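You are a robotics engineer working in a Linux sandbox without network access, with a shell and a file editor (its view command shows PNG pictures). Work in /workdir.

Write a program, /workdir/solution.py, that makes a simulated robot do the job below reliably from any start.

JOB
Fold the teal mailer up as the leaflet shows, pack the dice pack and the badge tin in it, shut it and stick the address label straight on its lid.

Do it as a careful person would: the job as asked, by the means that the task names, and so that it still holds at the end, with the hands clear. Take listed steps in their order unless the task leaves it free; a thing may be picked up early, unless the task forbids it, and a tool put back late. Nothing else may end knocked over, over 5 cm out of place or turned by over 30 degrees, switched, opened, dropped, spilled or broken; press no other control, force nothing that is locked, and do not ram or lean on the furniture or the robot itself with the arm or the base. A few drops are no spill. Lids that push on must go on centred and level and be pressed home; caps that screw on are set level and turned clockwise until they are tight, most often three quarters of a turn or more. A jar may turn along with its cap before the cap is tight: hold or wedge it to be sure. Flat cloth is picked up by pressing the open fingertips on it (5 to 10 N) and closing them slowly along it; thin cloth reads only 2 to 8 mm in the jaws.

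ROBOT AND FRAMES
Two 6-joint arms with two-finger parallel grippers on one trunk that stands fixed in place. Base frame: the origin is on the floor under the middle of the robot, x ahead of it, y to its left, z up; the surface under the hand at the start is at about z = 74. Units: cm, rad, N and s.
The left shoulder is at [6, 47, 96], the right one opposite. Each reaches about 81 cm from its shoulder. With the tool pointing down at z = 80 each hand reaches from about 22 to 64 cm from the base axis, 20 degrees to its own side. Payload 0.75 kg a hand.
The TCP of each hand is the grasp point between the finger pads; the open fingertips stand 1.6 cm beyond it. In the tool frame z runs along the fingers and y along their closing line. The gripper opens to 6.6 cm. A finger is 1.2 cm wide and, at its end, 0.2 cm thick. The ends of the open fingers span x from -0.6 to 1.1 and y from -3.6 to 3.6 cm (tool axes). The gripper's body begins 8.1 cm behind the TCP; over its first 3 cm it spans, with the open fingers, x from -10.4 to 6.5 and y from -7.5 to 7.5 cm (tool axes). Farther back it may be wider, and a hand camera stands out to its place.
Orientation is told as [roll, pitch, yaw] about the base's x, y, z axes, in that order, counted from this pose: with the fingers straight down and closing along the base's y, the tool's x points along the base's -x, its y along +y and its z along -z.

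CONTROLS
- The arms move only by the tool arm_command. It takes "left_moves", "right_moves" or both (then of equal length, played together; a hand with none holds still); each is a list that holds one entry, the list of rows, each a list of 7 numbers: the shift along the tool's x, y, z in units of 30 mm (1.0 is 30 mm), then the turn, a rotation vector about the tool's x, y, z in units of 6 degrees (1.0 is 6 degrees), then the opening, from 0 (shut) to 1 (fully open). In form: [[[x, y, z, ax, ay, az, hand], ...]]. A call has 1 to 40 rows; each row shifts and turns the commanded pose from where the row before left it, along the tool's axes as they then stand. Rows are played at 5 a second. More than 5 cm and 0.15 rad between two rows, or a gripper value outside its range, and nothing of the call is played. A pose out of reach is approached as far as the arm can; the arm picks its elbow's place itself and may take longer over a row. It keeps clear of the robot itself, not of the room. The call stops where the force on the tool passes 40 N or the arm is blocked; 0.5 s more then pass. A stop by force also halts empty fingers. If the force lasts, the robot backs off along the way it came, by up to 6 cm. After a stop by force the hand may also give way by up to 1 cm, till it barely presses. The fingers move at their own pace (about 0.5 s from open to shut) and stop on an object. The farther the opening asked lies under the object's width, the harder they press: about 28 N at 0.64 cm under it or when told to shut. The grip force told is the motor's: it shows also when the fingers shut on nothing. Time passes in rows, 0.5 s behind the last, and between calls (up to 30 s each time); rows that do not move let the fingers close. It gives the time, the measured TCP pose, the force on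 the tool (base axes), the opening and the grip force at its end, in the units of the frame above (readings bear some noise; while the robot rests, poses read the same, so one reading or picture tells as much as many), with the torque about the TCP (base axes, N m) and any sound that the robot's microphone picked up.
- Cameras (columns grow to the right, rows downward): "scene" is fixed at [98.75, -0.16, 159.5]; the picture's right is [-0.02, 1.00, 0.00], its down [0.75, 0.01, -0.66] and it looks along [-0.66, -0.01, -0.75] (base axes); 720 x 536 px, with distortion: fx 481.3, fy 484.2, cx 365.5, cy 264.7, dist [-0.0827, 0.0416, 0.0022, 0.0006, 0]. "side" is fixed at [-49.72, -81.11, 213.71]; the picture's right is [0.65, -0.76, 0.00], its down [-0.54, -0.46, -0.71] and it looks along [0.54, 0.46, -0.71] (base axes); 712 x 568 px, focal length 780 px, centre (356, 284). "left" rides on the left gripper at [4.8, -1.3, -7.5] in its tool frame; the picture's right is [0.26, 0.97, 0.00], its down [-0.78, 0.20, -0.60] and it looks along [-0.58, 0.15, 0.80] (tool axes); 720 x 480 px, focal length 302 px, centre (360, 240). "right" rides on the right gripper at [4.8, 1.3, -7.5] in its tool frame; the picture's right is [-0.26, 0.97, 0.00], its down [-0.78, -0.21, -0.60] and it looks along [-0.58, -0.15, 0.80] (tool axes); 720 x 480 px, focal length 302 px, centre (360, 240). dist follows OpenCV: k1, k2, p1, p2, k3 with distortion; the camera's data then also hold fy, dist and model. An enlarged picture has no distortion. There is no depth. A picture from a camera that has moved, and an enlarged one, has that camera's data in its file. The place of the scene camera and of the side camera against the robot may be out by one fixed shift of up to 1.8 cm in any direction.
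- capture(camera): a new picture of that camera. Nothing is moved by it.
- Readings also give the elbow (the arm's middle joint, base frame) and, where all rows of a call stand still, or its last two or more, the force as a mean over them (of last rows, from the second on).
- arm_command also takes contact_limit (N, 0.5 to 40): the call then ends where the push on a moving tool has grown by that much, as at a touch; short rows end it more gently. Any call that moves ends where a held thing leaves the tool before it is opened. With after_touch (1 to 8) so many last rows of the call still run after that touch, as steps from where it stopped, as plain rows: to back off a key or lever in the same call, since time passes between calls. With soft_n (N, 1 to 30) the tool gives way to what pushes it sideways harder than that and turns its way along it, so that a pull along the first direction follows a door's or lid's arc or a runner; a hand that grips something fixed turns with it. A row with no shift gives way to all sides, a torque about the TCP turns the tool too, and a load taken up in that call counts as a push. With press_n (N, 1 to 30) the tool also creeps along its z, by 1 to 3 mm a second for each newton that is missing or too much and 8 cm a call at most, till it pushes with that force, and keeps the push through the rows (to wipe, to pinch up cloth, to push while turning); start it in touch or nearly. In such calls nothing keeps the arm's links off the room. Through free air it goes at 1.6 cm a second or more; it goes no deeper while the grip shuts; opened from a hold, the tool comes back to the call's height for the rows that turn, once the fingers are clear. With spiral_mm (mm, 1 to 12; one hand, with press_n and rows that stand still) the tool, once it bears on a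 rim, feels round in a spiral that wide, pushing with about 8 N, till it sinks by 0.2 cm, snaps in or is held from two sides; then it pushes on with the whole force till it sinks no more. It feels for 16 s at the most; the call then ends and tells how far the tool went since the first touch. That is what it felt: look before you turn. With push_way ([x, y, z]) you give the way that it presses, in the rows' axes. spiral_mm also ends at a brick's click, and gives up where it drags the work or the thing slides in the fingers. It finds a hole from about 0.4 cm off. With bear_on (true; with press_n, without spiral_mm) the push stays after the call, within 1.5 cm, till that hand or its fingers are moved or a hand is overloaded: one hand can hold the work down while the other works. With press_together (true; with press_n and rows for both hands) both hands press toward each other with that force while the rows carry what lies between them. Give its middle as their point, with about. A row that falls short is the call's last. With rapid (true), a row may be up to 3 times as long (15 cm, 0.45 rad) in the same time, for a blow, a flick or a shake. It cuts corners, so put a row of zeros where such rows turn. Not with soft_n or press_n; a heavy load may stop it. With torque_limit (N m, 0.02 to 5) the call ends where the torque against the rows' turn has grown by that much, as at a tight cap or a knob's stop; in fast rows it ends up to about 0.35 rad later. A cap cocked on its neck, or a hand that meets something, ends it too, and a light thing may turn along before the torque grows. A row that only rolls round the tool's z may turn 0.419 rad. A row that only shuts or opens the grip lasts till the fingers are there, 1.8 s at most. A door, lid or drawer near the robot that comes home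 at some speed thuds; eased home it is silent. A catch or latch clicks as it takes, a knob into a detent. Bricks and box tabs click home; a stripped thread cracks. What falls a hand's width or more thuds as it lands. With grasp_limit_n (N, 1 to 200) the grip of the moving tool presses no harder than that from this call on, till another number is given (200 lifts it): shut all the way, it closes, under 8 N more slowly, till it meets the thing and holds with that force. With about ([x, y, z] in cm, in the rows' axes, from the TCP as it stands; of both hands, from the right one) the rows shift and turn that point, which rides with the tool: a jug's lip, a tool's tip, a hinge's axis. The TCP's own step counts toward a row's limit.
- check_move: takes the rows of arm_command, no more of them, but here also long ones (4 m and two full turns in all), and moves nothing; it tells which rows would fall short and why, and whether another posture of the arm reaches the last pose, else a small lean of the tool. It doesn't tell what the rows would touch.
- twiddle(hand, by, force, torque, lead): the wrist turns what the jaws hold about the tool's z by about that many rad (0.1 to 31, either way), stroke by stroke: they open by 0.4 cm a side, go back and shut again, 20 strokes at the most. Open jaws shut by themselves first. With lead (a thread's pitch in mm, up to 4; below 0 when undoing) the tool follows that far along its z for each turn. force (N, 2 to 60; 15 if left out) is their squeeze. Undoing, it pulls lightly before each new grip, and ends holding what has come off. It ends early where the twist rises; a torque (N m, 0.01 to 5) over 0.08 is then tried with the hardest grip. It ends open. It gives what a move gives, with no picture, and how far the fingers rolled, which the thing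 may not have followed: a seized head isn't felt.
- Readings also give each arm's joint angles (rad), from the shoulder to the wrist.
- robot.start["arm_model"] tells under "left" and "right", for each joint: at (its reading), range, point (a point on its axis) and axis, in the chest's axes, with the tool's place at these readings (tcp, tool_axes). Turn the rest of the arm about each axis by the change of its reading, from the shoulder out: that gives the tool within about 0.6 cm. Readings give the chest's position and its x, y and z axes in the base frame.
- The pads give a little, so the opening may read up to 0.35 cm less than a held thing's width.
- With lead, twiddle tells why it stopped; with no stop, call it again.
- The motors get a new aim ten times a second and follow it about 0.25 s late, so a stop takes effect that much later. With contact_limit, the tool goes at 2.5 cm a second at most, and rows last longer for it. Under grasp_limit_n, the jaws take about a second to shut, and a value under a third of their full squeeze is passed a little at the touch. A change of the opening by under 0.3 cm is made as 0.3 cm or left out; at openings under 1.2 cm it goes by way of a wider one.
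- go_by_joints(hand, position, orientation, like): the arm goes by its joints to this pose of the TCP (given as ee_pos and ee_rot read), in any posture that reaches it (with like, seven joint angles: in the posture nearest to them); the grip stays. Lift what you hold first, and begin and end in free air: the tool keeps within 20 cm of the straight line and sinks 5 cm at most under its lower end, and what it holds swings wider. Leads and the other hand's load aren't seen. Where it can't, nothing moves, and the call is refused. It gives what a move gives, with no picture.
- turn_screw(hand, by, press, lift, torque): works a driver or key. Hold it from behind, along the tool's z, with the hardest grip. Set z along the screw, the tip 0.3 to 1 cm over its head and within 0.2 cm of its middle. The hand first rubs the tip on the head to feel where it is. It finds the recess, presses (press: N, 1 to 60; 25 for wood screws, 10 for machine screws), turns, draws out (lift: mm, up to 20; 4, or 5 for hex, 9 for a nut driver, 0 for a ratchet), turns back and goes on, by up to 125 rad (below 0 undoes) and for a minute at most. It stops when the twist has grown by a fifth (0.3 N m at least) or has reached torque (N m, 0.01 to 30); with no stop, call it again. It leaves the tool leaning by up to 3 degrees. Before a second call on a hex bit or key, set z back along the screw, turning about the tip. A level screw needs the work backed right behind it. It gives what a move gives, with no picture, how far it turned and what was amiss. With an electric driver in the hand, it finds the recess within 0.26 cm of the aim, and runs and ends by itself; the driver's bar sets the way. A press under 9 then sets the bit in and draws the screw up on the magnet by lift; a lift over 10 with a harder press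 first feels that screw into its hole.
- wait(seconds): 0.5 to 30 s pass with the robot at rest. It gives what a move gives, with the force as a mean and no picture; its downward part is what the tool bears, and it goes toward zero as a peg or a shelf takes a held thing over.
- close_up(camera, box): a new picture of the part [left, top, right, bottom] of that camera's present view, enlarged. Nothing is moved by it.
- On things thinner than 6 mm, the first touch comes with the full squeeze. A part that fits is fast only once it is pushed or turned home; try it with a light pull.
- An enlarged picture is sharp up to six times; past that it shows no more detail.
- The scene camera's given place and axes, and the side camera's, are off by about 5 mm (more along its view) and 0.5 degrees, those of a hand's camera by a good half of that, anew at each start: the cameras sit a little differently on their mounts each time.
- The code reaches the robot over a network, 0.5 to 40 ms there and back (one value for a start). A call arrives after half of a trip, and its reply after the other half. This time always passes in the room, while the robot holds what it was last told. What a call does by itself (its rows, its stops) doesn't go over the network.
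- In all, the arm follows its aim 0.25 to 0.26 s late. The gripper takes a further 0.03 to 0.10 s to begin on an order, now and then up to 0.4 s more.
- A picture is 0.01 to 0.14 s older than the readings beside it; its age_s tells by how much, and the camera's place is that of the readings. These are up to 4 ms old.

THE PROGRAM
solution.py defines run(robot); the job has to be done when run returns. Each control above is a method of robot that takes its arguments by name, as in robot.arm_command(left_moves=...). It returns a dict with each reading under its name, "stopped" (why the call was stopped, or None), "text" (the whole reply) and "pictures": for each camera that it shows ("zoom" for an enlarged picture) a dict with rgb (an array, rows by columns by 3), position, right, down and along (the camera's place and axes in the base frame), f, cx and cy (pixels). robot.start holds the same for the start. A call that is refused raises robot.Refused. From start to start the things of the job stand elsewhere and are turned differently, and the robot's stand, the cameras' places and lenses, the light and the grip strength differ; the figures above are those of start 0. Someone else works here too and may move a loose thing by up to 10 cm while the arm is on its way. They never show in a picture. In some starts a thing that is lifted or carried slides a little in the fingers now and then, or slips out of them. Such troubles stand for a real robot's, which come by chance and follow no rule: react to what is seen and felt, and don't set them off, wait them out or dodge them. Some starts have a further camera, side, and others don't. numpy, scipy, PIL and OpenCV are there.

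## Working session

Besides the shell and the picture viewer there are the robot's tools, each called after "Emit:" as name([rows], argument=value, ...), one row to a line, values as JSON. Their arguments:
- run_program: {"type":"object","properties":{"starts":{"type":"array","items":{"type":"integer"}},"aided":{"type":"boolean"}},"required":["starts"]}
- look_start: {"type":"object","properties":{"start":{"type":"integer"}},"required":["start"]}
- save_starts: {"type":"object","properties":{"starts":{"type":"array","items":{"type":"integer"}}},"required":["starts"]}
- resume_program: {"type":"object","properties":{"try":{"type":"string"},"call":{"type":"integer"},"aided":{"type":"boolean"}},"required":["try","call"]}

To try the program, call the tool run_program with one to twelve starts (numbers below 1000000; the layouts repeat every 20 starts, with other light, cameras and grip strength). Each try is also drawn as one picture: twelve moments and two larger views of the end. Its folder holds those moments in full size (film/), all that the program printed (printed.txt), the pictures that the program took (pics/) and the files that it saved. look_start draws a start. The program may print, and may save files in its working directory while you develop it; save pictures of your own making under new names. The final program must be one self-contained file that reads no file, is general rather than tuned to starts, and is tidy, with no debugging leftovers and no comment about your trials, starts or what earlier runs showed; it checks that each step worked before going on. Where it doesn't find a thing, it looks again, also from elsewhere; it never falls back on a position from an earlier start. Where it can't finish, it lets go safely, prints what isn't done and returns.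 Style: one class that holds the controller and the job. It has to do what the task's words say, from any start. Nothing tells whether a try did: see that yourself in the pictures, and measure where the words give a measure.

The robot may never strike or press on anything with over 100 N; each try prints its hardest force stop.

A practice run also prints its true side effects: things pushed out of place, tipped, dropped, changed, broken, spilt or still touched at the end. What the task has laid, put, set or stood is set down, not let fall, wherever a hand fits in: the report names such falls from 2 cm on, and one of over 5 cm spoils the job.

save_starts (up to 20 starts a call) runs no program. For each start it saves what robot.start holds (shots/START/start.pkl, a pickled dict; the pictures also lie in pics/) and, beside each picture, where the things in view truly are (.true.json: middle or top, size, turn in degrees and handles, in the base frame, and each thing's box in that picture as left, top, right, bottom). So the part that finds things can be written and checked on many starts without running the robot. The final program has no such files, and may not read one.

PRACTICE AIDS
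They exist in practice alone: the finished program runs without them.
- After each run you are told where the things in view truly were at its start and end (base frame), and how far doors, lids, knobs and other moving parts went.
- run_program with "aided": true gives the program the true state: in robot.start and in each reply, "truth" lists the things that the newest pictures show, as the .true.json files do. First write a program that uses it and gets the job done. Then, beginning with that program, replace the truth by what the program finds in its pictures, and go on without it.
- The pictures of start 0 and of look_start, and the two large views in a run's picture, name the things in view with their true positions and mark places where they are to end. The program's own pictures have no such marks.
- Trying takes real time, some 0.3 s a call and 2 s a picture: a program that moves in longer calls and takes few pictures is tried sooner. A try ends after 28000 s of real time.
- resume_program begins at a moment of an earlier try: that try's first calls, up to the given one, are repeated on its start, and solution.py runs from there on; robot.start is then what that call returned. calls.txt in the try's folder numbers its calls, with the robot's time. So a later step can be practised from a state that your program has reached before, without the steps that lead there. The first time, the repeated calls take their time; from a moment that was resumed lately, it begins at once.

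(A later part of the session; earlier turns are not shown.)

Emit:
run_program(starts=[96,97,98,99,180,181,182,183,84,85,86,87], aided=true)

```text
start 96: the program ran to its end; ended at 536 s after 226 calls; force stops 0; side effects: none; picture: runs/131_start96/film.png
truly, at the start (base frame, cm): teal mailer middle [33.5, 6.7, 74.1], turned -95.0 degrees; dice pack middle [35.8, 42.8, 74.9], turned -21.0 degrees; teal mailer inside top [33.8, 6.7, 74.3], turned -95.0 degrees; badge tin middle [61.4, 44.0, 74.8], turned -141.0 degrees; address label middle [37.2, -42.1, 81.5], turned -81.0 degrees; teal mailer right outer wall middle [32.4, -5.6, 74.1], turned to -0.0 degrees (shut 90.0, open 0.0); teal mailer right back ear middle [40.7, -5.3, 74.1], turned to 0.0 degrees (shut 90.0, open 0.0); teal mailer right wall top middle [32.1, -8.8, 74.1], turned to 0.0 degrees (shut 90.0, open 0.0); teal mailer right inner wall middle [31.9, -12.1, 74.1], turned to 0.0 degrees (shut 90.0, open 0.0); teal mailer right front ear middle [24.3, -3.9, 74.1], turned to -0.0 degrees (shut 90.0, open 0.0); teal mailer back wall middle [41.8, 6.0, 74.1], turned to -0.0 degrees (shut 90.0, open 0.0); teal mailer right lid wing middle [49.1, -5.0, 74.1], turned to 0.0 degrees (shut 90.0, open 0.0); teal mailer front wall middle [25.2, 7.4, 74.1], turned to 0.0 degrees (shut 90.0, open 0.0); teal mailer lid middle [49.9, 5.3, 74.1], turned to -0.0 degrees (shut 90.0, open 0.0); teal mailer left inner wall middle [35.0, 25.4, 74.1], turned to 0.0 degrees (shut 90.0, open 0.0); teal mailer left wall top middle [34.8, 22.2, 74.1], turned to 0.0 degrees (shut 90.0, open 0.0)
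truly, at the end (base frame, cm): teal mailer middle [39.0, -0.2, 74.1], turned -91.0 degrees; dice pack middle [35.8, 42.8, 74.9], turned -21.0 degrees; teal mailer inside top [39.4, -0.2, 74.3], turned -91.0 degrees; badge tin middle [61.4, 44.0, 74.8], turned -141.0 degrees; address label middle [37.2, -42.1, 81.5], turned -81.0 degrees; teal mailer right lid wing middle [46.0, -10.6, 85.2], turned to 0.3 degrees (shut 90.0, open 0.0); teal mailer left lid wing middle [46.2, 10.1, 85.2], turned to 2.3 degrees (shut 90.0, open 0.0); teal mailer right front ear middle [32.3, -11.2, 76.9], turned to -28.0 degrees (shut 90.0, open 0.0); teal mailer right inner wall middle [38.7, -19.0, 74.3], turned to 0.1 degrees (shut 90.0, open 0.0); teal mailer left inner wall middle [39.2, 18.6, 74.3], turned to 0.3 degrees (shut 90.0, open 0.0); teal mailer right wall top middle [38.8, -15.8, 74.2], turned to 1.1 degrees (shut 90.0, open 0.0); label feeder middle [42.0, -41.4, 77.7], turned -81.0 degrees; teal mailer left wall top middle [39.2, 15.4, 74.2], turned to 0.1 degrees (shut 90.0, open 0.0); teal mailer left front ear middle [36.0, 8.9, 77.0], turned to 88.4 degrees (shut 90.0, open 0.0); teal mailer right outer wall middle [38.8, -12.5, 74.2], turned to 0.2 degrees (shut 90.0, open 0.0); teal mailer tuck flap middle [47.3, -0.3, 92.9], turned to 0.1 degrees (shut 90.0, open 0.0)
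truly, parts that move: teal mailer right outer wall turns from 90 (shut) to 0 (open) degrees: -0 at the start, -3.7 to 0.3 on the way, 0.2 at the end; teal mailer right back ear turns from 90 (shut) to 0 (open) degrees: 0 at the start, -76.2 to 0.2 on the way, -38.1 at the end; teal mailer right wall top turns from 90 (shut) to 0 (open) degrees: 0 at the start, -0.6 to 1.7 on the way, 1.1 at the end; teal mailer right inner wall turns from 90 (shut) to 0 (open) degrees: 0 at the start, 0 to 2.6 on the way, 0.1 at the end; teal mailer right front ear turns from 90 (shut) to 0 (open) degrees: -0 at the start, -60.5 to 0.7 on the way, -28 at the end; teal mailer back wall turns from 90 (shut) to 0 (open) degrees: -0 at the start, -0.1 to 162 on the way, 81 at the end; teal mailer right lid wing turns from 90 (shut) to 0 (open) degrees: 0 at the start, 0 to 0.4 on the way, 0.3 at the end; teal mailer front wall turns from 90 (shut) to 0 (open) degrees: 0 at the start, 0 to 157.7 on the way, 89.3 at the end

start 97: the program ran to its end; ended at 1098 s after 383 calls; force stops 0; side effects: none; picture: runs/131_start97/film.png
truly, at the start (base frame, cm): teal mailer middle [27.7, -2.0, 74.1], turned -76.0 degrees; dice pack middle [38.9, 36.6, 74.9], turned 100.0 degrees; teal mailer inside top [28.1, -1.9, 74.3], turned -76.0 degrees; badge tin middle [62.2, 31.9, 74.8], turned 169.0 degrees; address label middle [45.2, -48.6, 81.5], turned -107.0 degrees; teal mailer right back ear middle [38.4, -11.1, 74.1], turned to 0.0 degrees (shut 90.0, open 0.0); teal mailer right lid wing middle [46.3, -8.1, 74.1], turned to 0.0 degrees (shut 90.0, open 0.0); teal mailer right outer wall middle [30.7, -13.9, 74.1], turned to -0.0 degrees (shut 90.0, open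 0.0); teal mailer right wall top middle [31.4, -17.1, 74.1], turned to 0.0 degrees (shut 90.0, open 0.0); teal mailer right inner wall middle [32.2, -20.2, 74.1], turned to 0.0 degrees (shut 90.0, open 0.0); teal mailer back wall middle [35.9, 0.0, 74.1], turned to -0.0 degrees (shut 90.0, open 0.0); teal mailer left lid wing middle [41.4, 12.0, 74.1], turned to 0.0 degrees (shut 90.0, open 0.0); teal mailer left back ear middle [33.0, 11.0, 74.1], turned to 0.0 degrees (shut 90.0, open 0.0); teal mailer lid middle [43.8, 2.0, 74.1], turned to -0.0 degrees (shut 90.0, open 0.0); teal mailer right front ear middle [22.5, -15.0, 74.1], turned to -0.0 degrees (shut 90.0, open 0.0); teal mailer left inner wall middle [23.3, 16.3, 74.1], turned to 0.0 degrees (shut 90.0, open 0.0)
truly, at the end (base frame, cm): teal mailer middle [37.5, 2.4, 74.1], turned -92.0 degrees; dice pack middle [37.0, 6.2, 75.2], turned -1.0 degrees; teal mailer inside top [37.9, 2.4, 74.3], turned -92.0 degrees; badge tin middle [36.9, -0.5, 75.1], turned -151.0 degrees; address label middle [37.2, 0.8, 80.0], turned -93.0 degrees; teal mailer left wall top middle [37.9, 11.4, 80.0], turned to 92.5 degrees (shut 90.0, open 0.0); teal mailer left front ear middle [34.8, 11.6, 77.0], turned to 89.5 degrees (shut 90.0, open 0.0); teal mailer left outer wall middle [37.9, 11.8, 77.1], turned to 89.5 degrees (shut 90.0, open 0.0); teal mailer left lid wing middle [37.9, 10.2, 77.7], turned to 100.0 degrees (shut 90.0, open 0.0); teal mailer left inner wall middle [37.9, 11.1, 77.1], turned to 86.8 degrees (shut 90.0, open 0.0); teal mailer right wall top middle [37.1, -6.6, 80.0], turned to 93.8 degrees (shut 90.0, open 0.0); teal mailer left back ear middle [40.8, 11.3, 76.9], turned to 89.5 degrees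 (shut 90.0, open 0.0); teal mailer right outer wall middle [37.1, -6.9, 77.1], turned to 89.5 degrees (shut 90.0, open 0.0); teal mailer right front ear middle [34.0, -6.4, 77.0], turned to 89.5 degrees (shut 90.0, open 0.0); teal mailer right inner wall middle [37.1, -6.2, 77.1], turned to 85.5 degrees (shut 90.0, open 0.0); teal mailer right lid wing middle [37.2, -5.4, 77.7], turned to 100.1 degrees (shut 90.0, open 0.0)
truly, parts that move: teal mailer right back ear turns from 90 (shut) to 0 (open) degrees: 0 at the start, -77.5 to 155.8 on the way, 89.5 at the end; teal mailer right lid wing turns from 90 (shut) to 0 (open) degrees: 0 at the start, 0 to 172 on the way, 100.1 at the end; teal mailer right outer wall turns from 90 (shut) to 0 (open) degrees: -0 at the start, -3.7 to 90.5 on the way, 89.5 at the end; teal mailer right wall top turns from 90 (shut) to 0 (open) degrees: 0 at the start, -0.7 to 99.1 on the way, 93.8 at the end; teal mailer right inner wall turns from 90 (shut) to 0 (open) degrees: 0 at the start, 0 to 109.7 on the way, 85.5 at the end; teal mailer back wall turns from 90 (shut) to 0 (open) degrees: -0 at the start, -0.1 to 162.4 on the way, 91 at the end; teal mailer left lid wing turns from 90 (shut) to 0 (open) degrees: 0 at the start, -5.4 to 172 on the way, 100 at the end; teal mailer left back ear turns from 90 (shut) to 0 (open) degrees: 0 at the start, -77.5 to 147.8 on the way, 89.5 at the end

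start 98: the program ran to its end; ended at 1228 s after 438 calls; force stops 1, the hardest at 40 N; side effects: none; picture: runs/131_start98/film.png
truly, at the start (base frame, cm): teal mailer middle [31.9, -10.8, 74.1], turned -100.0 degrees; dice pack middle [51.4, 22.6, 74.9], turned 133.0 degrees; teal mailer inside top [32.3, -10.9, 74.3], turned -100.0 degrees; badge tin middle [57.1, 33.7, 74.8], turned -117.0 degrees; address label middle [44.9, -55.4, 81.5], turned -116.0 degrees; teal mailer left inner wall middle [35.3, 7.7, 74.1], turned to 0.0 degrees (shut 90.0, open 0.0); teal mailer right lid wing middle [46.4, -24.0, 74.1], turned to 0.0 degrees (shut 90.0, open 0.0); teal mailer left wall top middle [34.8, 4.5, 74.1], turned to 0.0 degrees (shut 90.0, open 0.0); teal mailer left outer wall middle [34.2, 1.3, 74.1], turned to -0.0 degrees (shut 90.0, open 0.0); teal mailer right back ear middle [38.0, -23.5, 74.1], turned to 0.0 degrees (shut 90.0, open 0.0); teal mailer left front ear middle [25.9, 1.9, 74.1], turned to -0.0 degrees (shut 90.0, open 0.0); teal mailer left back ear middle [42.1, -1.1, 74.1], turned to 0.0 degrees (shut 90.0, open 0.0); teal mailer lid middle [48.2, -13.8, 74.1], turned to -0.0 degrees (shut 90.0, open 0.0); mailer leaflet middle [70.4, -20.2, 87.3], turned -93.0 degrees; teal mailer tuck flap middle [55.9, -15.2, 74.1], turned to -0.0 degrees (shut 90.0, open 0.0); teal mailer right wall top middle [29.1, -26.1, 74.1], turned to 0.0 degrees (shut 90.0, open 0.0)
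truly, at the end (base frame, cm): teal mailer middle [38.5, 2.4, 74.1], turned -92.0 degrees; dice pack middle [38.4, 5.7, 75.2], turned 178.0 degrees; teal mailer inside top [38.9, 2.4, 74.3], turned -92.0 degrees; badge tin middle [38.5, -0.6, 75.1], turned -78.0 degrees; address label middle [38.4, 0.9, 80.0], turned -93.0 degrees; teal mailer left wall top middle [38.9, 11.4, 80.0], turned to 92.8 degrees (shut 90.0, open 0.0); teal mailer left front ear middle [35.8, 11.5, 77.0], turned to 89.5 degrees (shut 90.0, open 0.0); teal mailer left outer wall middle [38.9, 11.7, 77.1], turned to 89.5 degrees (shut 90.0, open 0.0); teal mailer left lid wing middle [38.9, 10.2, 77.7], turned to 99.9 degrees (shut 90.0, open 0.0); teal mailer left inner wall middle [38.9, 11.0, 77.1], turned to 86.5 degrees (shut 90.0, open 0.0); teal mailer right wall top middle [38.2, -6.6, 80.0], turned to 93.3 degrees (shut 90.0, open 0.0); teal mailer left back ear middle [41.9, 11.3, 76.9], turned to 89.5 degrees (shut 90.0, open 0.0); lead plug middle [41.4, 38.6, 74.7], turned -90.0 degrees; teal mailer right front ear middle [35.1, -6.5, 77.0], turned to 89.5 degrees (shut 90.0, open 0.0); motor lead middle [29.1, 42.2, 74.3]; teal mailer right outer wall middle [38.1, -7.0, 77.1], turned to 89.5 degrees (shut 90.0, open 0.0)
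truly, parts that move: teal mailer left inner wall turns from 90 (shut) to 0 (open) degrees: 0 at the start, -0.1 to 110.6 on the way, 86.5 at the end; teal mailer right lid wing turns from 90 (shut) to 0 (open) degrees: 0 at the start, 0 to 172 on the way, 99.4 at the end; teal mailer left wall top turns from 90 (shut) to 0 (open) degrees: 0 at the start, -0.6 to 94.5 on the way, 92.8 at the end; teal mailer left outer wall turns from 90 (shut) to 0 (open) degrees: -0 at the start, -0.1 to 90.4 on the way, 89.5 at the end; teal mailer right back ear turns from 90 (shut) to 0 (open) degrees: 0 at the start, -74.7 to 149.4 on the way, 89.5 at the end; teal mailer left front ear turns from 90 (shut) to 0 (open) degrees: -0 at the start, -70.4 to 158.2 on the way, 89.5 at the end; teal mailer left back ear turns from 90 (shut) to 0 (open) degrees: 0 at the start, -74.7 to 150.8 on the way, 89.5 at the end; teal mailer lid turns from 90 (shut) to 0 (open) degrees: -0 at the start, -4.6 to 91.5 on the way, 91.5 at the end

start 99: the program ran to its end; ended at 1102 s after 394 calls; force stops 0; side effects: none; picture: runs/131_start99/film.png
truly, at the start (base frame, cm): teal mailer middle [26.3, 1.6, 74.1], turned -94.0 degrees; dice pack middle [56.9, 47.5, 74.9], turned 98.0 degrees; teal mailer inside top [26.7, 1.6, 74.3], turned -94.0 degrees; badge tin middle [32.8, 37.9, 74.8], turned -72.0 degrees; address label middle [34.3, -36.1, 81.5], turned -107.0 degrees; teal mailer back wall middle [34.7, 1.1, 74.1], turned to -0.0 degrees (shut 90.0, open 0.0); teal mailer right outer wall middle [25.6, -10.6, 74.1], turned to -0.0 degrees (shut 90.0, open 0.0); teal mailer right back ear middle [33.8, -10.2, 74.1], turned to 0.0 degrees (shut 90.0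, open 0.0); teal mailer left inner wall middle [27.5, 20.4, 74.1], turned to 0.0 degrees (shut 90.0, open 0.0); teal mailer right wall top middle [25.4, -13.9, 74.1], turned to 0.0 degrees (shut 90.0, open 0.0); teal mailer left wall top middle [27.3, 17.2, 74.1], turned to 0.0 degrees (shut 90.0, open 0.0); teal mailer front wall middle [18.0, 2.1, 74.1], turned to -0.0 degrees (shut 90.0, open 0.0); teal mailer left back ear middle [35.2, 12.5, 74.1], turned to 0.0 degrees (shut 90.0, open 0.0); teal mailer right front ear middle [17.4, -9.2, 74.1], turned to -0.0 degrees (shut 90.0, open 0.0); teal mailer right inner wall middle [25.2, -17.1, 74.1], turned to 0.0 degrees (shut 90.0, open 0.0); teal mailer right lid wing middle [42.3, -9.7, 74.1], turned to 0.0 degrees (shut 90.0, open 0.0)
truly, at the end (base frame, cm): teal mailer middle [38.7, 2.1, 74.1], turned -91.0 degrees; dice pack middle [38.5, 5.7, 75.2], turned 178.0 degrees; teal mailer inside top [39.1, 2.1, 74.3], turned -91.0 degrees; badge tin middle [38.1, -0.9, 75.1], turned 166.0 degrees; address label middle [38.6, 0.3, 80.0], turned -91.0 degrees; teal mailer left wall top middle [38.9, 11.1, 80.0], turned to 90.5 degrees (shut 90.0, open 0.0); label feeder middle [38.9, -37.5, 77.7], turned -107.0 degrees; teal mailer left front ear middle [35.9, 11.2, 77.0], turned to 89.5 degrees (shut 90.0, open 0.0); teal mailer left outer wall middle [38.9, 11.5, 77.1], turned to 89.5 degrees (shut 90.0, open 0.0); teal mailer left inner wall middle [38.9, 10.8, 77.1], turned to 88.8 degrees (shut 90.0, open 0.0); teal mailer left lid wing middle [39.0, 10.0, 77.7], turned to 99.1 degrees (shut 90.0, open 0.0); teal mailer right wall top middle [38.6, -6.9, 80.0], turned to 92.9 degrees (shut 90.0, open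 0.0); teal mailer left back ear middle [41.9, 11.1, 76.9], turned to 89.5 degrees (shut 90.0, open 0.0); teal mailer right front ear middle [35.5, -6.8, 77.0], turned to 89.5 degrees (shut 90.0, open 0.0); teal mailer right outer wall middle [38.6, -7.2, 77.1], turned to 89.5 degrees (shut 90.0, open 0.0); teal mailer right inner wall middle [38.6, -6.5, 77.1], turned to 86.4 degrees (shut 90.0, open 0.0)
truly, parts that move: teal mailer back wall turns from 90 (shut) to 0 (open) degrees: -0 at the start, -0.1 to 161.3 on the way, 91 at the end; teal mailer right outer wall turns from 90 (shut) to 0 (open) degrees: -0 at the start, -2.9 to 90.4 on the way, 89.5 at the end; teal mailer right back ear turns from 90 (shut) to 0 (open) degrees: 0 at the start, -72.9 to 139.6 on the way, 89.5 at the end; teal mailer left inner wall turns from 90 (shut) to 0 (open) degrees: 0 at the start, -0.2 to 111 on the way, 88.8 at the end; teal mailer right wall top turns from 90 (shut) to 0 (open) degrees: 0 at the start, -0.7 to 98.9 on the way, 92.9 at the end; teal mailer left wall top turns from 90 (shut) to 0 (open) degrees: 0 at the start, -0.5 to 92.3 on the way, 90.5 at the end; teal mailer front wall turns from 90 (shut) to 0 (open) degrees: -0 at the start, -0 to 160.1 on the way, 89.4 at the end; teal mailer left back ear turns from 90 (shut) to 0 (open) degrees: 0 at the start, -72.9 to 149.8 on the way, 89.5 at the end

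start 180: the program ran to its end; ended at 1111 s after 397 calls; force stops 0; side effects: none; picture: runs/131_start180/film.png
truly, at the start (base frame, cm): teal mailer middle [31.5, -7.6, 74.1], turned -61.0 degrees; dice pack middle [35.1, 44.7, 74.9], turned 44.0 degrees; teal mailer inside top [31.9, -7.5, 74.3], turned -61.0 degrees; badge tin middle [57.7, 34.7, 74.8], turned 121.0 degrees; address label middle [46.2, -41.4, 81.5], turned -126.0 degrees; teal mailer right outer wall middle [37.5, -18.4, 74.1], turned to -0.0 degrees (shut 90.0, open 0.0); teal mailer back wall middle [38.8, -3.6, 74.1], turned to -0.0 degrees (shut 90.0, open 0.0); teal mailer front wall middle [24.2, -11.7, 74.1], turned to 0.0 degrees (shut 90.0, open 0.0); teal mailer right back ear middle [44.2, -13.6, 74.1], turned to 0.0 degrees (shut 90.0, open 0.0); teal mailer right front ear middle [29.8, -21.6, 74.1], turned to -0.0 degrees (shut 90.0, open 0.0); teal mailer right wall top middle [39.1, -21.3, 74.1], turned to 0.0 degrees (shut 90.0, open 0.0); teal mailer right inner wall middle [40.6, -24.1, 74.1], turned to 0.0 degrees (shut 90.0, open 0.0); teal mailer left outer wall middle [25.6, 3.1, 74.1], turned to -0.0 degrees (shut 90.0, open 0.0); teal mailer lid middle [46.0, 0.4, 74.1], turned to -0.0 degrees (shut 90.0, open 0.0); teal mailer right lid wing middle [51.0, -8.7, 74.1], turned to 0.0 degrees (shut 90.0, open 0.0); teal mailer left back ear middle [33.2, 6.3, 74.1], turned to 0.0 degrees (shut 90.0, open 0.0)
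truly, at the end (base frame, cm): teal mailer middle [37.8, 2.3, 74.1], turned -92.0 degrees; dice pack middle [37.3, 5.8, 75.2], turned 179.0 degrees; teal mailer inside top [38.2, 2.3, 74.3], turned -92.0 degrees; badge tin middle [37.2, -0.7, 75.1], turned 100.0 degrees; address label middle [37.7, 0.5, 80.0], turned -92.0 degrees; teal mailer left wall top middle [38.0, 11.4, 80.0], turned to 92.4 degrees (shut 90.0, open 0.0); teal mailer left front ear middle [35.0, 11.4, 77.0], turned to 89.5 degrees (shut 90.0, open 0.0); teal mailer left outer wall middle [38.0, 11.7, 77.1], turned to 89.5 degrees (shut 90.0, open 0.0); teal mailer left lid wing middle [38.1, 10.2, 77.7], turned to 98.6 degrees (shut 90.0, open 0.0); teal mailer left inner wall middle [38.0, 11.0, 77.1], turned to 86.9 degrees (shut 90.0, open 0.0); teal mailer left back ear middle [41.0, 11.3, 76.9], turned to 89.5 degrees (shut 90.0, open 0.0); teal mailer right wall top middle [37.5, -6.7, 80.0], turned to 93.2 degrees (shut 90.0, open 0.0); teal mailer right front ear middle [34.5, -6.6, 77.0], turned to 89.5 degrees (shut 90.0, open 0.0); teal mailer right outer wall middle [37.5, -7.0, 77.1], turned to 89.5 degrees (shut 90.0, open 0.0); teal mailer right inner wall middle [37.5, -6.3, 77.1], turned to 86.1 degrees (shut 90.0, open 0.0); teal mailer right lid wing middle [37.7, -5.5, 77.7], turned to 100.3 degrees (shut 90.0, open 0.0)
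truly, parts that move: teal mailer right outer wall turns from 90 (shut) to 0 (open) degrees: -0 at the start, -3.9 to 90.4 on the way, 89.5 at the end; teal mailer back wall turns from 90 (shut) to 0 (open) degrees: -0 at the start, -0.1 to 161.6 on the way, 91 at the end; teal mailer front wall turns from 90 (shut) to 0 (open) degrees: 0 at the start, 0 to 155 on the way, 89.4 at the end; teal mailer right back ear turns from 90 (shut) to 0 (open) degrees: 0 at the start, -75.1 to 152 on the way, 89.5 at the end; teal mailer right front ear turns from 90 (shut) to 0 (open) degrees: -0 at the start, -52.6 to 166.1 on the way, 89.5 at the end; teal mailer right wall top turns from 90 (shut) to 0 (open) degrees: 0 at the start, -0.7 to 99 on the way, 93.2 at the end; teal mailer right inner wall turns from 90 (shut) to 0 (open) degrees: 0 at the start, 0 to 110 on the way, 86.1 at the end; teal mailer left outer wall turns from 90 (shut) to 0 (open) degrees: -0 at the start, -0 to 90.5 on the way, 89.5 at the end

start 181: the program ran to its end; ended at 1189 s after 445 calls; force stops 0; side effects: none; picture: runs/131_start181/film.png
truly, at the start (base frame, cm): teal mailer middle [33.0, -3.9, 74.1], turned -124.0 degrees; dice pack middle [53.3, 37.1, 74.9], turned 18.0 degrees; teal mailer inside top [33.4, -4.1, 74.3], turned -124.0 degrees; badge tin middle [53.7, 27.9, 74.8], turned 176.0 degrees; address label middle [40.4, -47.1, 81.5], turned -75.0 degrees; teal mailer back wall middle [40.0, -8.6, 74.1], turned to -0.0 degrees (shut 90.0, open 0.0); teal mailer right back ear middle [33.6, -17.9, 74.1], turned to 0.0 degrees (shut 90.0, open 0.0); teal mailer right outer wall middle [26.2, -14.2, 74.1], turned to -0.0 degrees (shut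 90.0, open 0.0); teal mailer right wall top middle [24.4, -16.9, 74.1], turned to 0.0 degrees (shut 90.0, open 0.0); teal mailer right lid wing middle [41.1, -21.7, 74.1], turned to 0.0 degrees (shut 90.0, open 0.0); teal mailer lid middle [46.8, -13.1, 74.1], turned to -0.0 degrees (shut 90.0, open 0.0); teal mailer front wall middle [26.1, 0.7, 74.1], turned to 0.0 degrees (shut 90.0, open 0.0); teal mailer right front ear middle [19.9, -8.8, 74.1], turned to -0.0 degrees (shut 90.0, open 0.0); teal mailer left inner wall middle [43.5, 11.7, 74.1], turned to 0.0 degrees (shut 90.0, open 0.0); teal mailer right inner wall middle [22.6, -19.6, 74.1], turned to 0.0 degrees (shut 90.0, open 0.0); teal mailer left front ear middle [32.5, 10.1, 74.1], turned to -0.0 degrees (shut 90.0, open 0.0)
truly, at the end (base frame, cm): teal mailer middle [38.7, 1.7, 74.1], turned -94.0 degrees; dice pack middle [38.5, 5.4, 75.2], turned -4.0 degrees; teal mailer inside top [39.1, 1.6, 74.3], turned -94.0 degrees; badge tin middle [38.4, -1.0, 75.1], turned 65.0 degrees; address label middle [38.7, -0.1, 80.0], turned -95.0 degrees; teal mailer left wall top middle [39.4, 10.7, 80.0], turned to 92.6 degrees (shut 90.0, open 0.0); teal mailer left front ear middle [36.4, 10.9, 77.0], turned to 89.5 degrees (shut 90.0, open 0.0); teal mailer right wall top middle [38.0, -7.3, 80.0], turned to 93.5 degrees (shut 90.0, open 0.0); teal mailer left outer wall middle [39.4, 11.0, 77.1], turned to 89.5 degrees (shut 90.0, open 0.0); teal mailer left inner wall middle [39.4, 10.3, 77.1], turned to 86.7 degrees (shut 90.0, open 0.0); teal mailer left lid wing middle [39.4, 9.5, 77.7], turned to 99.8 degrees (shut 90.0, open 0.0); teal mailer left back ear middle [42.4, 10.4, 76.9], turned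 to 89.5 degrees (shut 90.0, open 0.0); teal mailer right front ear middle [35.0, -7.1, 77.0], turned to 89.5 degrees (shut 90.0, open 0.0); teal mailer right outer wall middle [38.0, -7.6, 77.1], turned to 89.5 degrees (shut 90.0, open 0.0); teal mailer right inner wall middle [38.1, -6.9, 77.1], turned to 85.8 degrees (shut 90.0, open 0.0); teal mailer right lid wing middle [38.2, -6.2, 77.7], turned to 98.7 degrees (shut 90.0, open 0.0)
truly, parts that move: teal mailer back wall turns from 90 (shut) to 0 (open) degrees: -0 at the start, -0.1 to 162.1 on the way, 91 at the end; teal mailer right back ear turns from 90 (shut) to 0 (open) degrees: 0 at the start, -76.4 to 147.2 on the way, 89.5 at the end; teal mailer right outer wall turns from 90 (shut) to 0 (open) degrees: -0 at the start, -1.9 to 90.5 on the way, 89.5 at the end; teal mailer right wall top turns from 90 (shut) to 0 (open) degrees: 0 at the start, -0.7 to 98.9 on the way, 93.5 at the end; teal mailer right lid wing turns from 90 (shut) to 0 (open) degrees: 0 at the start, 0 to 170.5 on the way, 98.7 at the end; teal mailer lid turns from 90 (shut) to 0 (open) degrees: -0 at the start, -3.7 to 91.5 on the way, 91.5 at the end; teal mailer front wall turns from 90 (shut) to 0 (open) degrees: 0 at the start, 0 to 157.9 on the way, 89.4 at the end; teal mailer right front ear turns from 90 (shut) to 0 (open) degrees: -0 at the start, -62 to 166 on the way, 89.5 at the end

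start 182: the program ran to its end; ended at 1087 s after 385 calls; force stops 0; side effects: none; picture: runs/131_start182/film.png
truly, at the start (base frame, cm): teal mailer middle [25.7, 1.8, 74.1], turned -92.0 degrees; dice pack middle [52.6, 45.4, 74.9], turned 52.0 degrees; teal mailer inside top [26.1, 1.8, 74.3], turned -92.0 degrees; badge tin middle [37.6, 32.8, 74.8], turned 99.0 degrees; address label middle [46.3, -43.8, 81.5], turned -101.0 degrees; teal mailer left inner wall middle [26.4, 20.6, 74.1], turned to 0.0 degrees (shut 90.0, open 0.0); teal mailer left back ear middle [34.3, 12.9, 74.1], turned to 0.0 degrees (shut 90.0, open 0.0); teal mailer left lid wing middle [42.7, 11.6, 74.1], turned to 0.0 degrees (shut 90.0, open 0.0); teal mailer left wall top middle [26.3, 17.4, 74.1], turned to 0.0 degrees (shut 90.0, open 0.0); teal mailer left outer wall middle [26.2, 14.1, 74.1], turned to -0.0 degrees (shut 90.0, open 0.0); teal mailer right outer wall middle [25.3, -10.5, 74.1], turned to -0.0 degrees (shut 90.0, open 0.0); teal mailer right back ear middle [33.6, -9.8, 74.1], turned to 0.0 degrees (shut 90.0, open 0.0); teal mailer right wall top middle [25.2, -13.8, 74.1], turned to 0.0 degrees (shut 90.0, open 0.0); teal mailer right inner wall middle [25.1, -17.0, 74.1], turned to 0.0 degrees (shut 90.0, open 0.0); lead plug middle [41.3, 53.6, 74.7], turned -90.0 degrees; teal mailer right front ear middle [17.2, -9.3, 74.1], turned to -0.0 degrees (shut 90.0, open 0.0)
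truly, at the end (base frame, cm): teal mailer middle [38.5, 2.0, 74.1], turned -92.0 degrees; dice pack middle [38.4, 5.6, 75.2], turned -1.0 degrees; teal mailer inside top [38.9, 2.0, 74.3], turned -92.0 degrees; badge tin middle [38.3, -0.8, 75.1], turned 18.0 degrees; address label middle [38.6, 0.4, 80.0], turned -91.0 degrees; teal mailer left wall top middle [38.8, 11.1, 80.0], turned to 92.6 degrees (shut 90.0, open 0.0); teal mailer left front ear middle [35.7, 11.2, 77.0], turned to 89.5 degrees (shut 90.0, open 0.0); teal mailer left outer wall middle [38.8, 11.4, 77.1], turned to 89.5 degrees (shut 90.0, open 0.0); teal mailer left lid wing middle [38.9, 9.9, 77.7], turned to 98.5 degrees (shut 90.0, open 0.0); teal mailer left inner wall middle [38.8, 10.7, 77.1], turned to 86.7 degrees (shut 90.0, open 0.0); teal mailer right wall top middle [38.1, -7.0, 80.0], turned to 93.3 degrees (shut 90.0, open 0.0); teal mailer left back ear middle [41.8, 10.9, 76.9], turned to 89.5 degrees (shut 90.0, open 0.0); teal mailer right front ear middle [35.1, -6.8, 77.0], turned to 89.5 degrees (shut 90.0, open 0.0); teal mailer right outer wall middle [38.1, -7.3, 77.1], turned to 89.5 degrees (shut 90.0, open 0.0); teal mailer right inner wall middle [38.1, -6.6, 77.1], turned to 86.0 degrees (shut 90.0, open 0.0); teal mailer right lid wing middle [38.3, -5.8, 77.7], turned to 98.5 degrees (shut 90.0, open 0.0)
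truly, parts that move: teal mailer left inner wall turns from 90 (shut) to 0 (open) degrees: 0 at the start, 0 to 110.6 on the way, 86.7 at the end; teal mailer left back ear turns from 90 (shut) to 0 (open) degrees: 0 at the start, -76.5 to 144.2 on the way, 89.5 at the end; teal mailer left lid wing turns from 90 (shut) to 0 (open) degrees: 0 at the start, -5.2 to 170.2 on the way, 98.5 at the end; teal mailer left wall top turns from 90 (shut) to 0 (open) degrees: 0 at the start, -0.3 to 94.7 on the way, 92.6 at the end; teal mailer left outer wall turns from 90 (shut) to 0 (open) degrees: -0 at the start, -0.2 to 90.4 on the way, 89.5 at the end; teal mailer right outer wall turns from 90 (shut) to 0 (open) degrees: -0 at the start, -2.6 to 90.4 on the way, 89.5 at the end; teal mailer right back ear turns from 90 (shut) to 0 (open) degrees: 0 at the start, -76.5 to 155.4 on the way, 89.5 at the end; teal mailer right wall top turns from 90 (shut) to 0 (open) degrees: 0 at the start, -0.6 to 99.2 on the way, 93.3 at the end

start 183: the program ran to its end; ended at 1114 s after 392 calls; force stops 0; side effects: none; picture: runs/131_start183/film.png
truly, at the start (base frame, cm): teal mailer middle [28.5, 1.1, 74.1], turned -72.0 degrees; dice pack middle [57.3, 46.5, 74.9], turned -69.0 degrees; teal mailer inside top [28.9, 1.2, 74.3], turned -72.0 degrees; badge tin middle [42.8, 43.5, 74.8], turned -7.0 degrees; address label middle [38.6, -39.0, 81.5], turned -59.0 degrees; teal mailer right back ear middle [39.9, -7.1, 74.1], turned to 0.0 degrees (shut 90.0, open 0.0); teal mailer right outer wall middle [32.4, -10.6, 74.1], turned to -0.0 degrees (shut 90.0, open 0.0); teal mailer back wall middle [36.5, 3.7, 74.1], turned to -0.0 degrees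 (shut 90.0, open 0.0); teal mailer right wall top middle [33.4, -13.7, 74.1], turned to 0.0 degrees (shut 90.0, open 0.0); teal mailer right inner wall middle [34.4, -16.8, 74.1], turned to 0.0 degrees (shut 90.0, open 0.0); teal mailer right lid wing middle [47.5, -3.5, 74.1], turned to 0.0 degrees (shut 90.0, open 0.0); teal mailer right front ear middle [24.3, -12.3, 74.1], turned to -0.0 degrees (shut 90.0, open 0.0); teal mailer front wall middle [20.6, -1.5, 74.1], turned to 0.0 degrees (shut 90.0, open 0.0); teal mailer lid middle [44.2, 6.3, 74.1], turned to -0.0 degrees (shut 90.0, open 0.0); teal mailer left lid wing middle [41.0, 16.1, 74.1], turned to 0.0 degrees (shut 90.0, open 0.0); teal mailer left back ear middle [32.8, 14.5, 74.1], turned to 0.0 degrees (shut 90.0, open 0.0)
truly, at the end (base frame, cm): teal mailer middle [37.5, 2.2, 74.1], turned -92.0 degrees; dice pack middle [37.5, 5.6, 75.2], turned -2.0 degrees; teal mailer inside top [37.9, 2.2, 74.3], turned -92.0 degrees; badge tin middle [37.5, -0.6, 75.1], turned -87.0 degrees; address label middle [37.8, 0.5, 80.0], turned -92.0 degrees; teal mailer left wall top middle [37.9, 11.3, 80.0], turned to 92.5 degrees (shut 90.0, open 0.0); teal mailer left front ear middle [34.9, 11.4, 77.0], turned to 89.5 degrees (shut 90.0, open 0.0); label feeder middle [42.7, -36.5, 77.7], turned -59.0 degrees; teal mailer left outer wall middle [37.9, 11.6, 77.1], turned to 89.5 degrees (shut 90.0, open 0.0); teal mailer left lid wing middle [38.0, 10.1, 77.7], turned to 99.7 degrees (shut 90.0, open 0.0); teal mailer left inner wall middle [37.9, 10.9, 77.1], turned to 86.8 degrees (shut 90.0, open 0.0); teal mailer right wall top middle [37.2, -6.8, 80.0], turned to 93.8 degrees (shut 90.0, open 0.0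); teal mailer left back ear middle [40.9, 11.1, 76.9], turned to 89.5 degrees (shut 90.0, open 0.0); teal mailer right outer wall middle [37.1, -7.1, 77.1], turned to 89.5 degrees (shut 90.0, open 0.0); teal mailer right inner wall middle [37.2, -6.4, 77.1], turned to 85.5 degrees (shut 90.0, open 0.0); teal mailer right lid wing middle [37.3, -5.6, 77.7], turned to 100.1 degrees (shut 90.0, open 0.0)
truly, parts that move: teal mailer right back ear turns from 90 (shut) to 0 (open) degrees: 0 at the start, -73.4 to 156 on the way, 89.5 at the end; teal mailer right outer wall turns from 90 (shut) to 0 (open) degrees: -0 at the start, -2.5 to 90.4 on the way, 89.5 at the end; teal mailer back wall turns from 90 (shut) to 0 (open) degrees: -0 at the start, -0.1 to 161.3 on the way, 91.1 at the end; teal mailer right wall top turns from 90 (shut) to 0 (open) degrees: 0 at the start, -0.8 to 99.1 on the way, 93.8 at the end; teal mailer right inner wall turns from 90 (shut) to 0 (open) degrees: 0 at the start, 0 to 109 on the way, 85.5 at the end; teal mailer right lid wing turns from 90 (shut) to 0 (open) degrees: 0 at the start, 0 to 172 on the way, 100.1 at the end; teal mailer right front ear turns from 90 (shut) to 0 (open) degrees: -0 at the start, -68.8 to 163.1 on the way, 89.5 at the end; teal mailer front wall turns from 90 (shut) to 0 (open) degrees: 0 at the start, 0 to 160 on the way, 89.4 at the end

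start 84: the program ran to its end; ended at 1114 s after 397 calls; force stops 0; side effects: none; picture: runs/131_start84/film.png
truly, at the start (base frame, cm): teal mailer middle [28.6, -1.1, 74.1], turned -97.0 degrees; dice pack middle [24.8, 27.8, 74.9], turned 49.0 degrees; teal mailer inside top [29.0, -1.1, 74.3], turned -97.0 degrees; badge tin middle [40.3, 39.6, 74.8], turned -103.0 degrees; address label middle [55.6, -47.4, 81.5], turned -110.0 degrees; teal mailer left inner wall middle [30.8, 17.6, 74.1], turned to 0.0 degrees (shut 90.0, open 0.0); teal mailer left wall top middle [30.4, 14.4, 74.1], turned to 0.0 degrees (shut 90.0, open 0.0); teal mailer left outer wall middle [30.1, 11.1, 74.1], turned to -0.0 degrees (shut 90.0, open 0.0); teal mailer left back ear middle [38.1, 9.2, 74.1], turned to 0.0 degrees (shut 90.0, open 0.0); teal mailer left lid wing middle [46.3, 7.2, 74.1], turned to 0.0 degrees (shut 90.0, open 0.0); teal mailer right outer wall middle [27.1, -13.3, 74.1], turned to -0.0 degrees (shut 90.0, open 0.0); teal mailer left front ear middle [21.8, 11.2, 74.1], turned to -0.0 degrees (shut 90.0, open 0.0); teal mailer right wall top middle [26.8, -16.6, 74.1], turned to 0.0 degrees (shut 90.0, open 0.0); teal mailer right back ear middle [35.4, -13.4, 74.1], turned to 0.0 degrees (shut 90.0, open 0.0); teal mailer right front ear middle [19.1, -11.4, 74.1], turned to -0.0 degrees (shut 90.0, open 0.0); teal mailer back wall middle [36.9, -2.1, 74.1], turned to -0.0 degrees (shut 90.0, open 0.0)
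truly, at the end (base frame, cm): teal mailer middle [37.9, 2.6, 74.1], turned -93.0 degrees; dice pack middle [38.0, 5.9, 75.2], turned 176.0 degrees; teal mailer inside top [38.3, 2.6, 74.3], turned -93.0 degrees; badge tin middle [37.6, -0.5, 75.1], turned 174.0 degrees; address label middle [37.8, 0.9, 80.0], turned -94.0 degrees; teal mailer left wall top middle [38.3, 11.6, 80.0], turned to 92.7 degrees (shut 90.0, open 0.0); teal mailer left front ear middle [35.3, 11.8, 77.0], turned to 89.5 degrees (shut 90.0, open 0.0); teal mailer left outer wall middle [38.4, 12.0, 77.1], turned to 89.5 degrees (shut 90.0, open 0.0); teal mailer left lid wing middle [38.4, 10.4, 77.7], turned to 100.2 degrees (shut 90.0, open 0.0); teal mailer left inner wall middle [38.3, 11.2, 77.1], turned to 86.6 degrees (shut 90.0, open 0.0); teal mailer left back ear middle [41.3, 11.5, 76.9], turned to 89.5 degrees (shut 90.0, open 0.0); teal mailer right wall top middle [37.5, -6.4, 80.0], turned to 93.4 degrees (shut 90.0, open 0.0); teal mailer right outer wall middle [37.5, -6.7, 77.1], turned to 89.5 degrees (shut 90.0, open 0.0); teal mailer right front ear middle [34.4, -6.2, 77.0], turned to 89.5 degrees (shut 90.0, open 0.0); teal mailer lid middle [38.0, 2.6, 79.8], turned to 91.5 degrees (shut 90.0, open 0.0); teal mailer right inner wall middle [37.5, -6.0, 77.1], turned to 85.9 degrees (shut 90.0, open 0.0)
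truly, parts that move: teal mailer left inner wall turns from 90 (shut) to 0 (open) degrees: 0 at the start, -0.3 to 110.8 on the way, 86.6 at the end; teal mailer left wall top turns from 90 (shut) to 0 (open) degrees: 0 at the start, -0.6 to 94.5 on the way, 92.7 at the end; teal mailer left outer wall turns from 90 (shut) to 0 (open) degrees: -0 at the start, -0 to 90.4 on the way, 89.5 at the end; teal mailer left back ear turns from 90 (shut) to 0 (open) degrees: 0 at the start, -76.4 to 143.5 on the way, 89.5 at the end; teal mailer left lid wing turns from 90 (shut) to 0 (open) degrees: 0 at the start, -4.8 to 172 on the way, 100.2 at the end; teal mailer right outer wall turns from 90 (shut) to 0 (open) degrees: -0 at the start, -3.2 to 90.4 on the way, 89.5 at the end; teal mailer left front ear turns from 90 (shut) to 0 (open) degrees: -0 at the start, -67.5 to 159.2 on the way, 89.5 at the end; teal mailer right wall top turns from 90 (shut) to 0 (open) degrees: 0 at the start, -0.7 to 98.9 on the way, 93.4 at the end

start 85: the program ran to its end; ended at 1127 s after 387 calls; force stops 0; side effects: none; picture: runs/131_start85/film.png
truly, at the start (base frame, cm): teal mailer middle [29.9, 8.6, 74.1], turned -57.0 degrees; dice pack middle [63.8, 30.3, 74.9], turned 175.0 degrees; teal mailer inside top [30.2, 8.8, 74.3], turned -57.0 degrees; badge tin middle [62.4, 37.4, 74.8], turned 10.0 degrees; address label middle [57.3, -33.1, 81.5], turned -76.0 degrees; teal mailer right wall top middle [38.3, -4.5, 74.1], turned to 0.0 degrees (shut 90.0, open 0.0); teal mailer right outer wall middle [36.5, -1.7, 74.1], turned to -0.0 degrees (shut 90.0, open 0.0); teal mailer right inner wall middle [40.0, -7.2, 74.1], turned to 0.0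 degrees (shut 90.0, open 0.0); teal mailer right front ear middle [29.1, -5.4, 74.1], turned to -0.0 degrees (shut 90.0, open 0.0); lead plug middle [41.4, 75.1, 74.7], turned -90.0 degrees; motor lead middle [29.1, 62.2, 74.3]; teal mailer right back ear middle [42.9, 3.5, 74.1], turned to 0.0 degrees (shut 90.0, open 0.0); lead plug middle [41.4, 65.8, 74.7], turned -90.0 degrees; teal mailer front wall middle [22.9, 4.1, 74.1], turned to 0.0 degrees (shut 90.0, open 0.0); teal mailer back wall middle [36.9, 13.1, 74.1], turned to -0.0 degrees (shut 90.0, open 0.0); lead plug middle [41.4, 58.6, 74.7], turned -90.0 degrees
truly, at the end (base frame, cm): teal mailer middle [38.4, 2.1, 74.1], turned -91.0 degrees; dice pack middle [38.0, 5.5, 75.2], turned 179.0 degrees; teal mailer inside top [38.8, 2.1, 74.3], turned -91.0 degrees; badge tin middle [38.1, -0.8, 75.1], turned 50.0 degrees; address label middle [38.4, 0.4, 80.0], turned -91.0 degrees; teal mailer left wall top middle [38.6, 11.1, 80.0], turned to 92.3 degrees (shut 90.0, open 0.0); teal mailer left front ear middle [35.5, 11.2, 77.0], turned to 89.5 degrees (shut 90.0, open 0.0); teal mailer left outer wall middle [38.6, 11.5, 77.1], turned to 89.5 degrees (shut 90.0, open 0.0); teal mailer left inner wall middle [38.6, 10.8, 77.1], turned to 87.0 degrees (shut 90.0, open 0.0); teal mailer left lid wing middle [38.7, 10.0, 77.7], turned to 100.0 degrees (shut 90.0, open 0.0); teal mailer right wall top middle [38.2, -6.9, 80.0], turned to 92.8 degrees (shut 90.0, open 0.0); teal mailer left back ear middle [41.6, 11.1, 76.9], turned to 89.5 degrees (shut 90.0, open 0.0); teal mailer right front ear middle [35.1, -6.8, 77.0], turned to 89.5 degrees (shut 90.0, open 0.0); teal mailer right outer wall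 middle [38.2, -7.2, 77.1], turned to 89.5 degrees (shut 90.0, open 0.0); teal mailer right inner wall middle [38.2, -6.5, 77.1], turned to 86.5 degrees (shut 90.0, open 0.0); teal mailer right lid wing middle [38.3, -5.7, 77.7], turned to 99.7 degrees (shut 90.0, open 0.0)
truly, parts that move: teal mailer right wall top turns from 90 (shut) to 0 (open) degrees: 0 at the start, -0.7 to 99.1 on the way, 92.8 at the end; teal mailer right outer wall turns from 90 (shut) to 0 (open) degrees: -0 at the start, -3.5 to 90.4 on the way, 89.5 at the end; teal mailer right inner wall turns from 90 (shut) to 0 (open) degrees: 0 at the start, 0 to 109.7 on the way, 86.5 at the end; teal mailer right front ear turns from 90 (shut) to 0 (open) degrees: -0 at the start, -70.4 to 165.2 on the way, 89.5 at the end; teal mailer right back ear turns from 90 (shut) to 0 (open) degrees: 0 at the start, -77.4 to 151 on the way, 89.5 at the end; teal mailer front wall turns from 90 (shut) to 0 (open) degrees: 0 at the start, 0 to 160.4 on the way, 89.4 at the end; teal mailer back wall turns from 90 (shut) to 0 (open) degrees: -0 at the start, -0.1 to 162.4 on the way, 91 at the end; teal mailer left back ear turns from 90 (shut) to 0 (open) degrees: 0 at the start, -77.4 to 148.1 on the way, 89.5 at the end

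start 86: the program ran to its end; ended at 1126 s after 392 calls; force stops 0; side effects: none; picture: runs/131_start86/film.png
truly, at the start (base frame, cm): teal mailer middle [32.2, -1.2, 74.1], turned -113.0 degrees; dice pack middle [42.4, 33.5, 74.9], turned 9.0 degrees; teal mailer inside top [32.5, -1.3, 74.3], turned -113.0 degrees; badge tin middle [57.3, 32.7, 74.8], turned -35.0 degrees; address label middle [37.5, -49.5, 81.5], turned -79.0 degrees; teal mailer right back ear middle [35.2, -14.9, 74.1], turned to 0.0 degrees (shut 90.0, open 0.0); teal mailer right outer wall middle [27.3, -12.5, 74.1], turned to -0.0 degrees (shut 90.0, open 0.0); teal mailer back wall middle [39.8, -4.5, 74.1], turned to -0.0 degrees (shut 90.0, open 0.0); teal mailer right wall top middle [26.0, -15.5, 74.1], turned to 0.0 degrees (shut 90.0, open 0.0); teal mailer right lid wing middle [43.3, -17.3, 74.1], turned to 0.0 degrees (shut 90.0, open 0.0); teal mailer right inner wall middle [24.7, -18.4, 74.1], turned to 0.0 degrees (shut 90.0, open 0.0); teal mailer right front ear middle [20.1, -8.3, 74.1], turned to -0.0 degrees (shut 90.0, open 0.0); teal mailer lid middle [47.3, -7.7, 74.1], turned to -0.0 degrees (shut 90.0, open 0.0); teal mailer front wall middle [24.5, 2.1, 74.1], turned to 0.0 degrees (shut 90.0, open 0.0); teal mailer left front ear middle [29.1, 12.5, 74.1], turned to -0.0 degrees (shut 90.0, open 0.0); teal mailer left wall top middle [38.4, 13.1, 74.1], turned to 0.0 degrees (shut 90.0, open 0.0)
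truly, at the end (base frame, cm): teal mailer middle [37.8, 1.7, 74.1], turned -93.0 degrees; dice pack middle [37.4, 5.0, 75.2], turned 177.0 degrees; teal mailer inside top [38.2, 1.7, 74.3], turned -93.0 degrees; badge tin middle [37.1, -1.4, 75.1], turned 4.0 degrees; address label middle [37.4, 0.0, 80.0], turned -92.0 degrees; teal mailer left wall top middle [38.2, 10.7, 80.0], turned to 92.4 degrees (shut 90.0, open 0.0); teal mailer left front ear middle [35.1, 10.8, 77.0], turned to 89.5 degrees (shut 90.0, open 0.0); teal mailer right wall top middle [37.3, -7.3, 80.0], turned to 93.6 degrees (shut 90.0, open 0.0); teal mailer left outer wall middle [38.2, 11.0, 77.1], turned to 89.5 degrees (shut 90.0, open 0.0); teal mailer left inner wall middle [38.2, 10.3, 77.1], turned to 86.9 degrees (shut 90.0, open 0.0); teal mailer left lid wing middle [38.2, 9.5, 77.7], turned to 100.0 degrees (shut 90.0, open 0.0); teal mailer left back ear middle [41.2, 10.6, 76.9], turned to 89.5 degrees (shut 90.0, open 0.0); teal mailer right outer wall middle [37.3, -7.6, 77.1], turned to 89.5 degrees (shut 90.0, open 0.0); teal mailer right front ear middle [34.3, -7.2, 77.0], turned to 89.5 degrees (shut 90.0, open 0.0); teal mailer right inner wall middle [37.4, -6.9, 77.1], turned to 85.7 degrees (shut 90.0, open 0.0); teal mailer right lid wing middle [37.5, -6.1, 77.7], turned to 100.2 degrees (shut 90.0, open 0.0)
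truly, parts that move: teal mailer right back ear turns from 90 (shut) to 0 (open) degrees: 0 at the start, -77.7 to 142.9 on the way, 89.5 at the end; teal mailer right outer wall turns from 90 (shut) to 0 (open) degrees: -0 at the start, -2.3 to 90.4 on the way, 89.5 at the end; teal mailer back wall turns from 90 (shut) to 0 (open) degrees: -0 at the start, -0.1 to 162.4 on the way, 91 at the end; teal mailer right wall top turns from 90 (shut) to 0 (open) degrees: 0 at the start, -0.7 to 99 on the way, 93.6 at the end; teal mailer right lid wing turns from 90 (shut) to 0 (open) degrees: 0 at the start, 0 to 172 on the way, 100.2 at the end; teal mailer right inner wall turns from 90 (shut) to 0 (open) degrees: 0 at the start, 0 to 110 on the way, 85.7 at the end; teal mailer right front ear turns from 90 (shut) to 0 (open) degrees: -0 at the start, -65 to 164.1 on the way, 89.5 at the end; teal mailer lid turns from 90 (shut) to 0 (open) degrees: -0 at the start, -0.4 to 91.5 on the way, 91.5 at the end

start 87: the program ran to its end; ended at 1118 s after 389 calls; force stops 0; side effects: none; picture: runs/131_start87/film.png
truly, at the start (base frame, cm): teal mailer middle [31.4, 11.4, 74.1], turned -105.0 degrees; dice pack middle [63.4, 46.9, 74.9], turned 8.0 degrees; teal mailer inside top [31.8, 11.3, 74.3], turned -105.0 degrees; badge tin middle [38.7, 37.7, 74.8], turned -76.0 degrees; address label middle [55.1, -38.6, 81.5], turned -109.0 degrees; teal mailer right outer wall middle [28.1, -0.4, 74.1], turned to -0.0 degrees (shut 90.0, open 0.0); teal mailer right wall top middle [27.2, -3.6, 74.1], turned to 0.0 degrees (shut 90.0, open 0.0); teal mailer right inner wall middle [26.4, -6.7, 74.1], turned to 0.0 degrees (shut 90.0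, open 0.0); teal mailer right back ear middle [36.3, -1.7, 74.1], turned to 0.0 degrees (shut 90.0, open 0.0); teal mailer right front ear middle [20.4, 2.7, 74.1], turned to -0.0 degrees (shut 90.0, open 0.0); teal mailer left inner wall middle [36.4, 29.6, 74.1], turned to 0.0 degrees (shut 90.0, open 0.0); teal mailer left wall top middle [35.5, 26.5, 74.1], turned to 0.0 degrees (shut 90.0, open 0.0); teal mailer back wall middle [39.4, 9.2, 74.1], turned to -0.0 degrees (shut 90.0, open 0.0); teal mailer front wall middle [23.3, 13.7, 74.1], turned to 0.0 degrees (shut 90.0, open 0.0); teal mailer left outer wall middle [34.6, 23.3, 74.1], turned to -0.0 degrees (shut 90.0, open 0.0); teal mailer right lid wing middle [44.6, -3.0, 74.1], turned to 0.0 degrees (shut 90.0, open 0.0)
truly, at the end (base frame, cm): teal mailer middle [37.5, 2.6, 74.1], turned -92.0 degrees; dice pack middle [37.5, 6.0, 75.2], turned -2.0 degrees; teal mailer inside top [37.9, 2.6, 74.3], turned -92.0 degrees; badge tin middle [37.4, -0.3, 75.1], turned -153.0 degrees; address label middle [37.6, 0.9, 80.0], turned -92.0 degrees; teal mailer left wall top middle [37.8, 11.6, 80.0], turned to 91.8 degrees (shut 90.0, open 0.0); teal mailer left front ear middle [34.8, 11.7, 77.0], turned to 89.5 degrees (shut 90.0, open 0.0); teal mailer left outer wall middle [37.8, 11.9, 77.1], turned to 89.5 degrees (shut 90.0, open 0.0); teal mailer left lid wing middle [37.9, 10.5, 77.7], turned to 97.7 degrees (shut 90.0, open 0.0); teal mailer left inner wall middle [37.8, 11.2, 77.1], turned to 87.5 degrees (shut 90.0, open 0.0); teal mailer left back ear middle [40.8, 11.5, 76.9], turned to 89.5 degrees (shut 90.0, open 0.0); teal mailer right wall top middle [37.2, -6.4, 80.0], turned to 93.5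 degrees (shut 90.0, open 0.0); teal mailer right outer wall middle [37.2, -6.8, 77.1], turned to 89.5 degrees (shut 90.0, open 0.0); teal mailer right front ear middle [34.1, -6.3, 77.0], turned to 89.5 degrees (shut 90.0, open 0.0); teal mailer lid middle [37.6, 2.6, 79.8], turned to 91.5 degrees (shut 90.0, open 0.0); teal mailer right inner wall middle [37.2, -6.0, 77.1], turned to 85.8 degrees (shut 90.0, open 0.0)
truly, parts that move: teal mailer right outer wall turns from 90 (shut) to 0 (open) degrees: -0 at the start, -2.1 to 90.4 on the way, 89.5 at the end; teal mailer right wall top turns from 90 (shut) to 0 (open) degrees: 0 at the start, -0.7 to 99 on the way, 93.5 at the end; teal mailer right inner wall turns from 90 (shut) to 0 (open) degrees: 0 at the start, 0 to 109.1 on the way, 85.8 at the end; teal mailer right back ear turns from 90 (shut) to 0 (open) degrees: 0 at the start, -71.5 to 151 on the way, 89.5 at the end; teal mailer right front ear turns from 90 (shut) to 0 (open) degrees: -0 at the start, -58.6 to 162.4 on the way, 89.5 at the end; teal mailer left inner wall turns from 90 (shut) to 0 (open) degrees: 0 at the start, -0.1 to 109.2 on the way, 87.5 at the end; teal mailer left wall top turns from 90 (shut) to 0 (open) degrees: 0 at the start, -0.5 to 94.9 on the way, 91.8 at the end; teal mailer back wall turns from 90 (shut) to 0 (open) degrees: -0 at the start, -0.1 to 160.9 on the way, 91 at the end
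```

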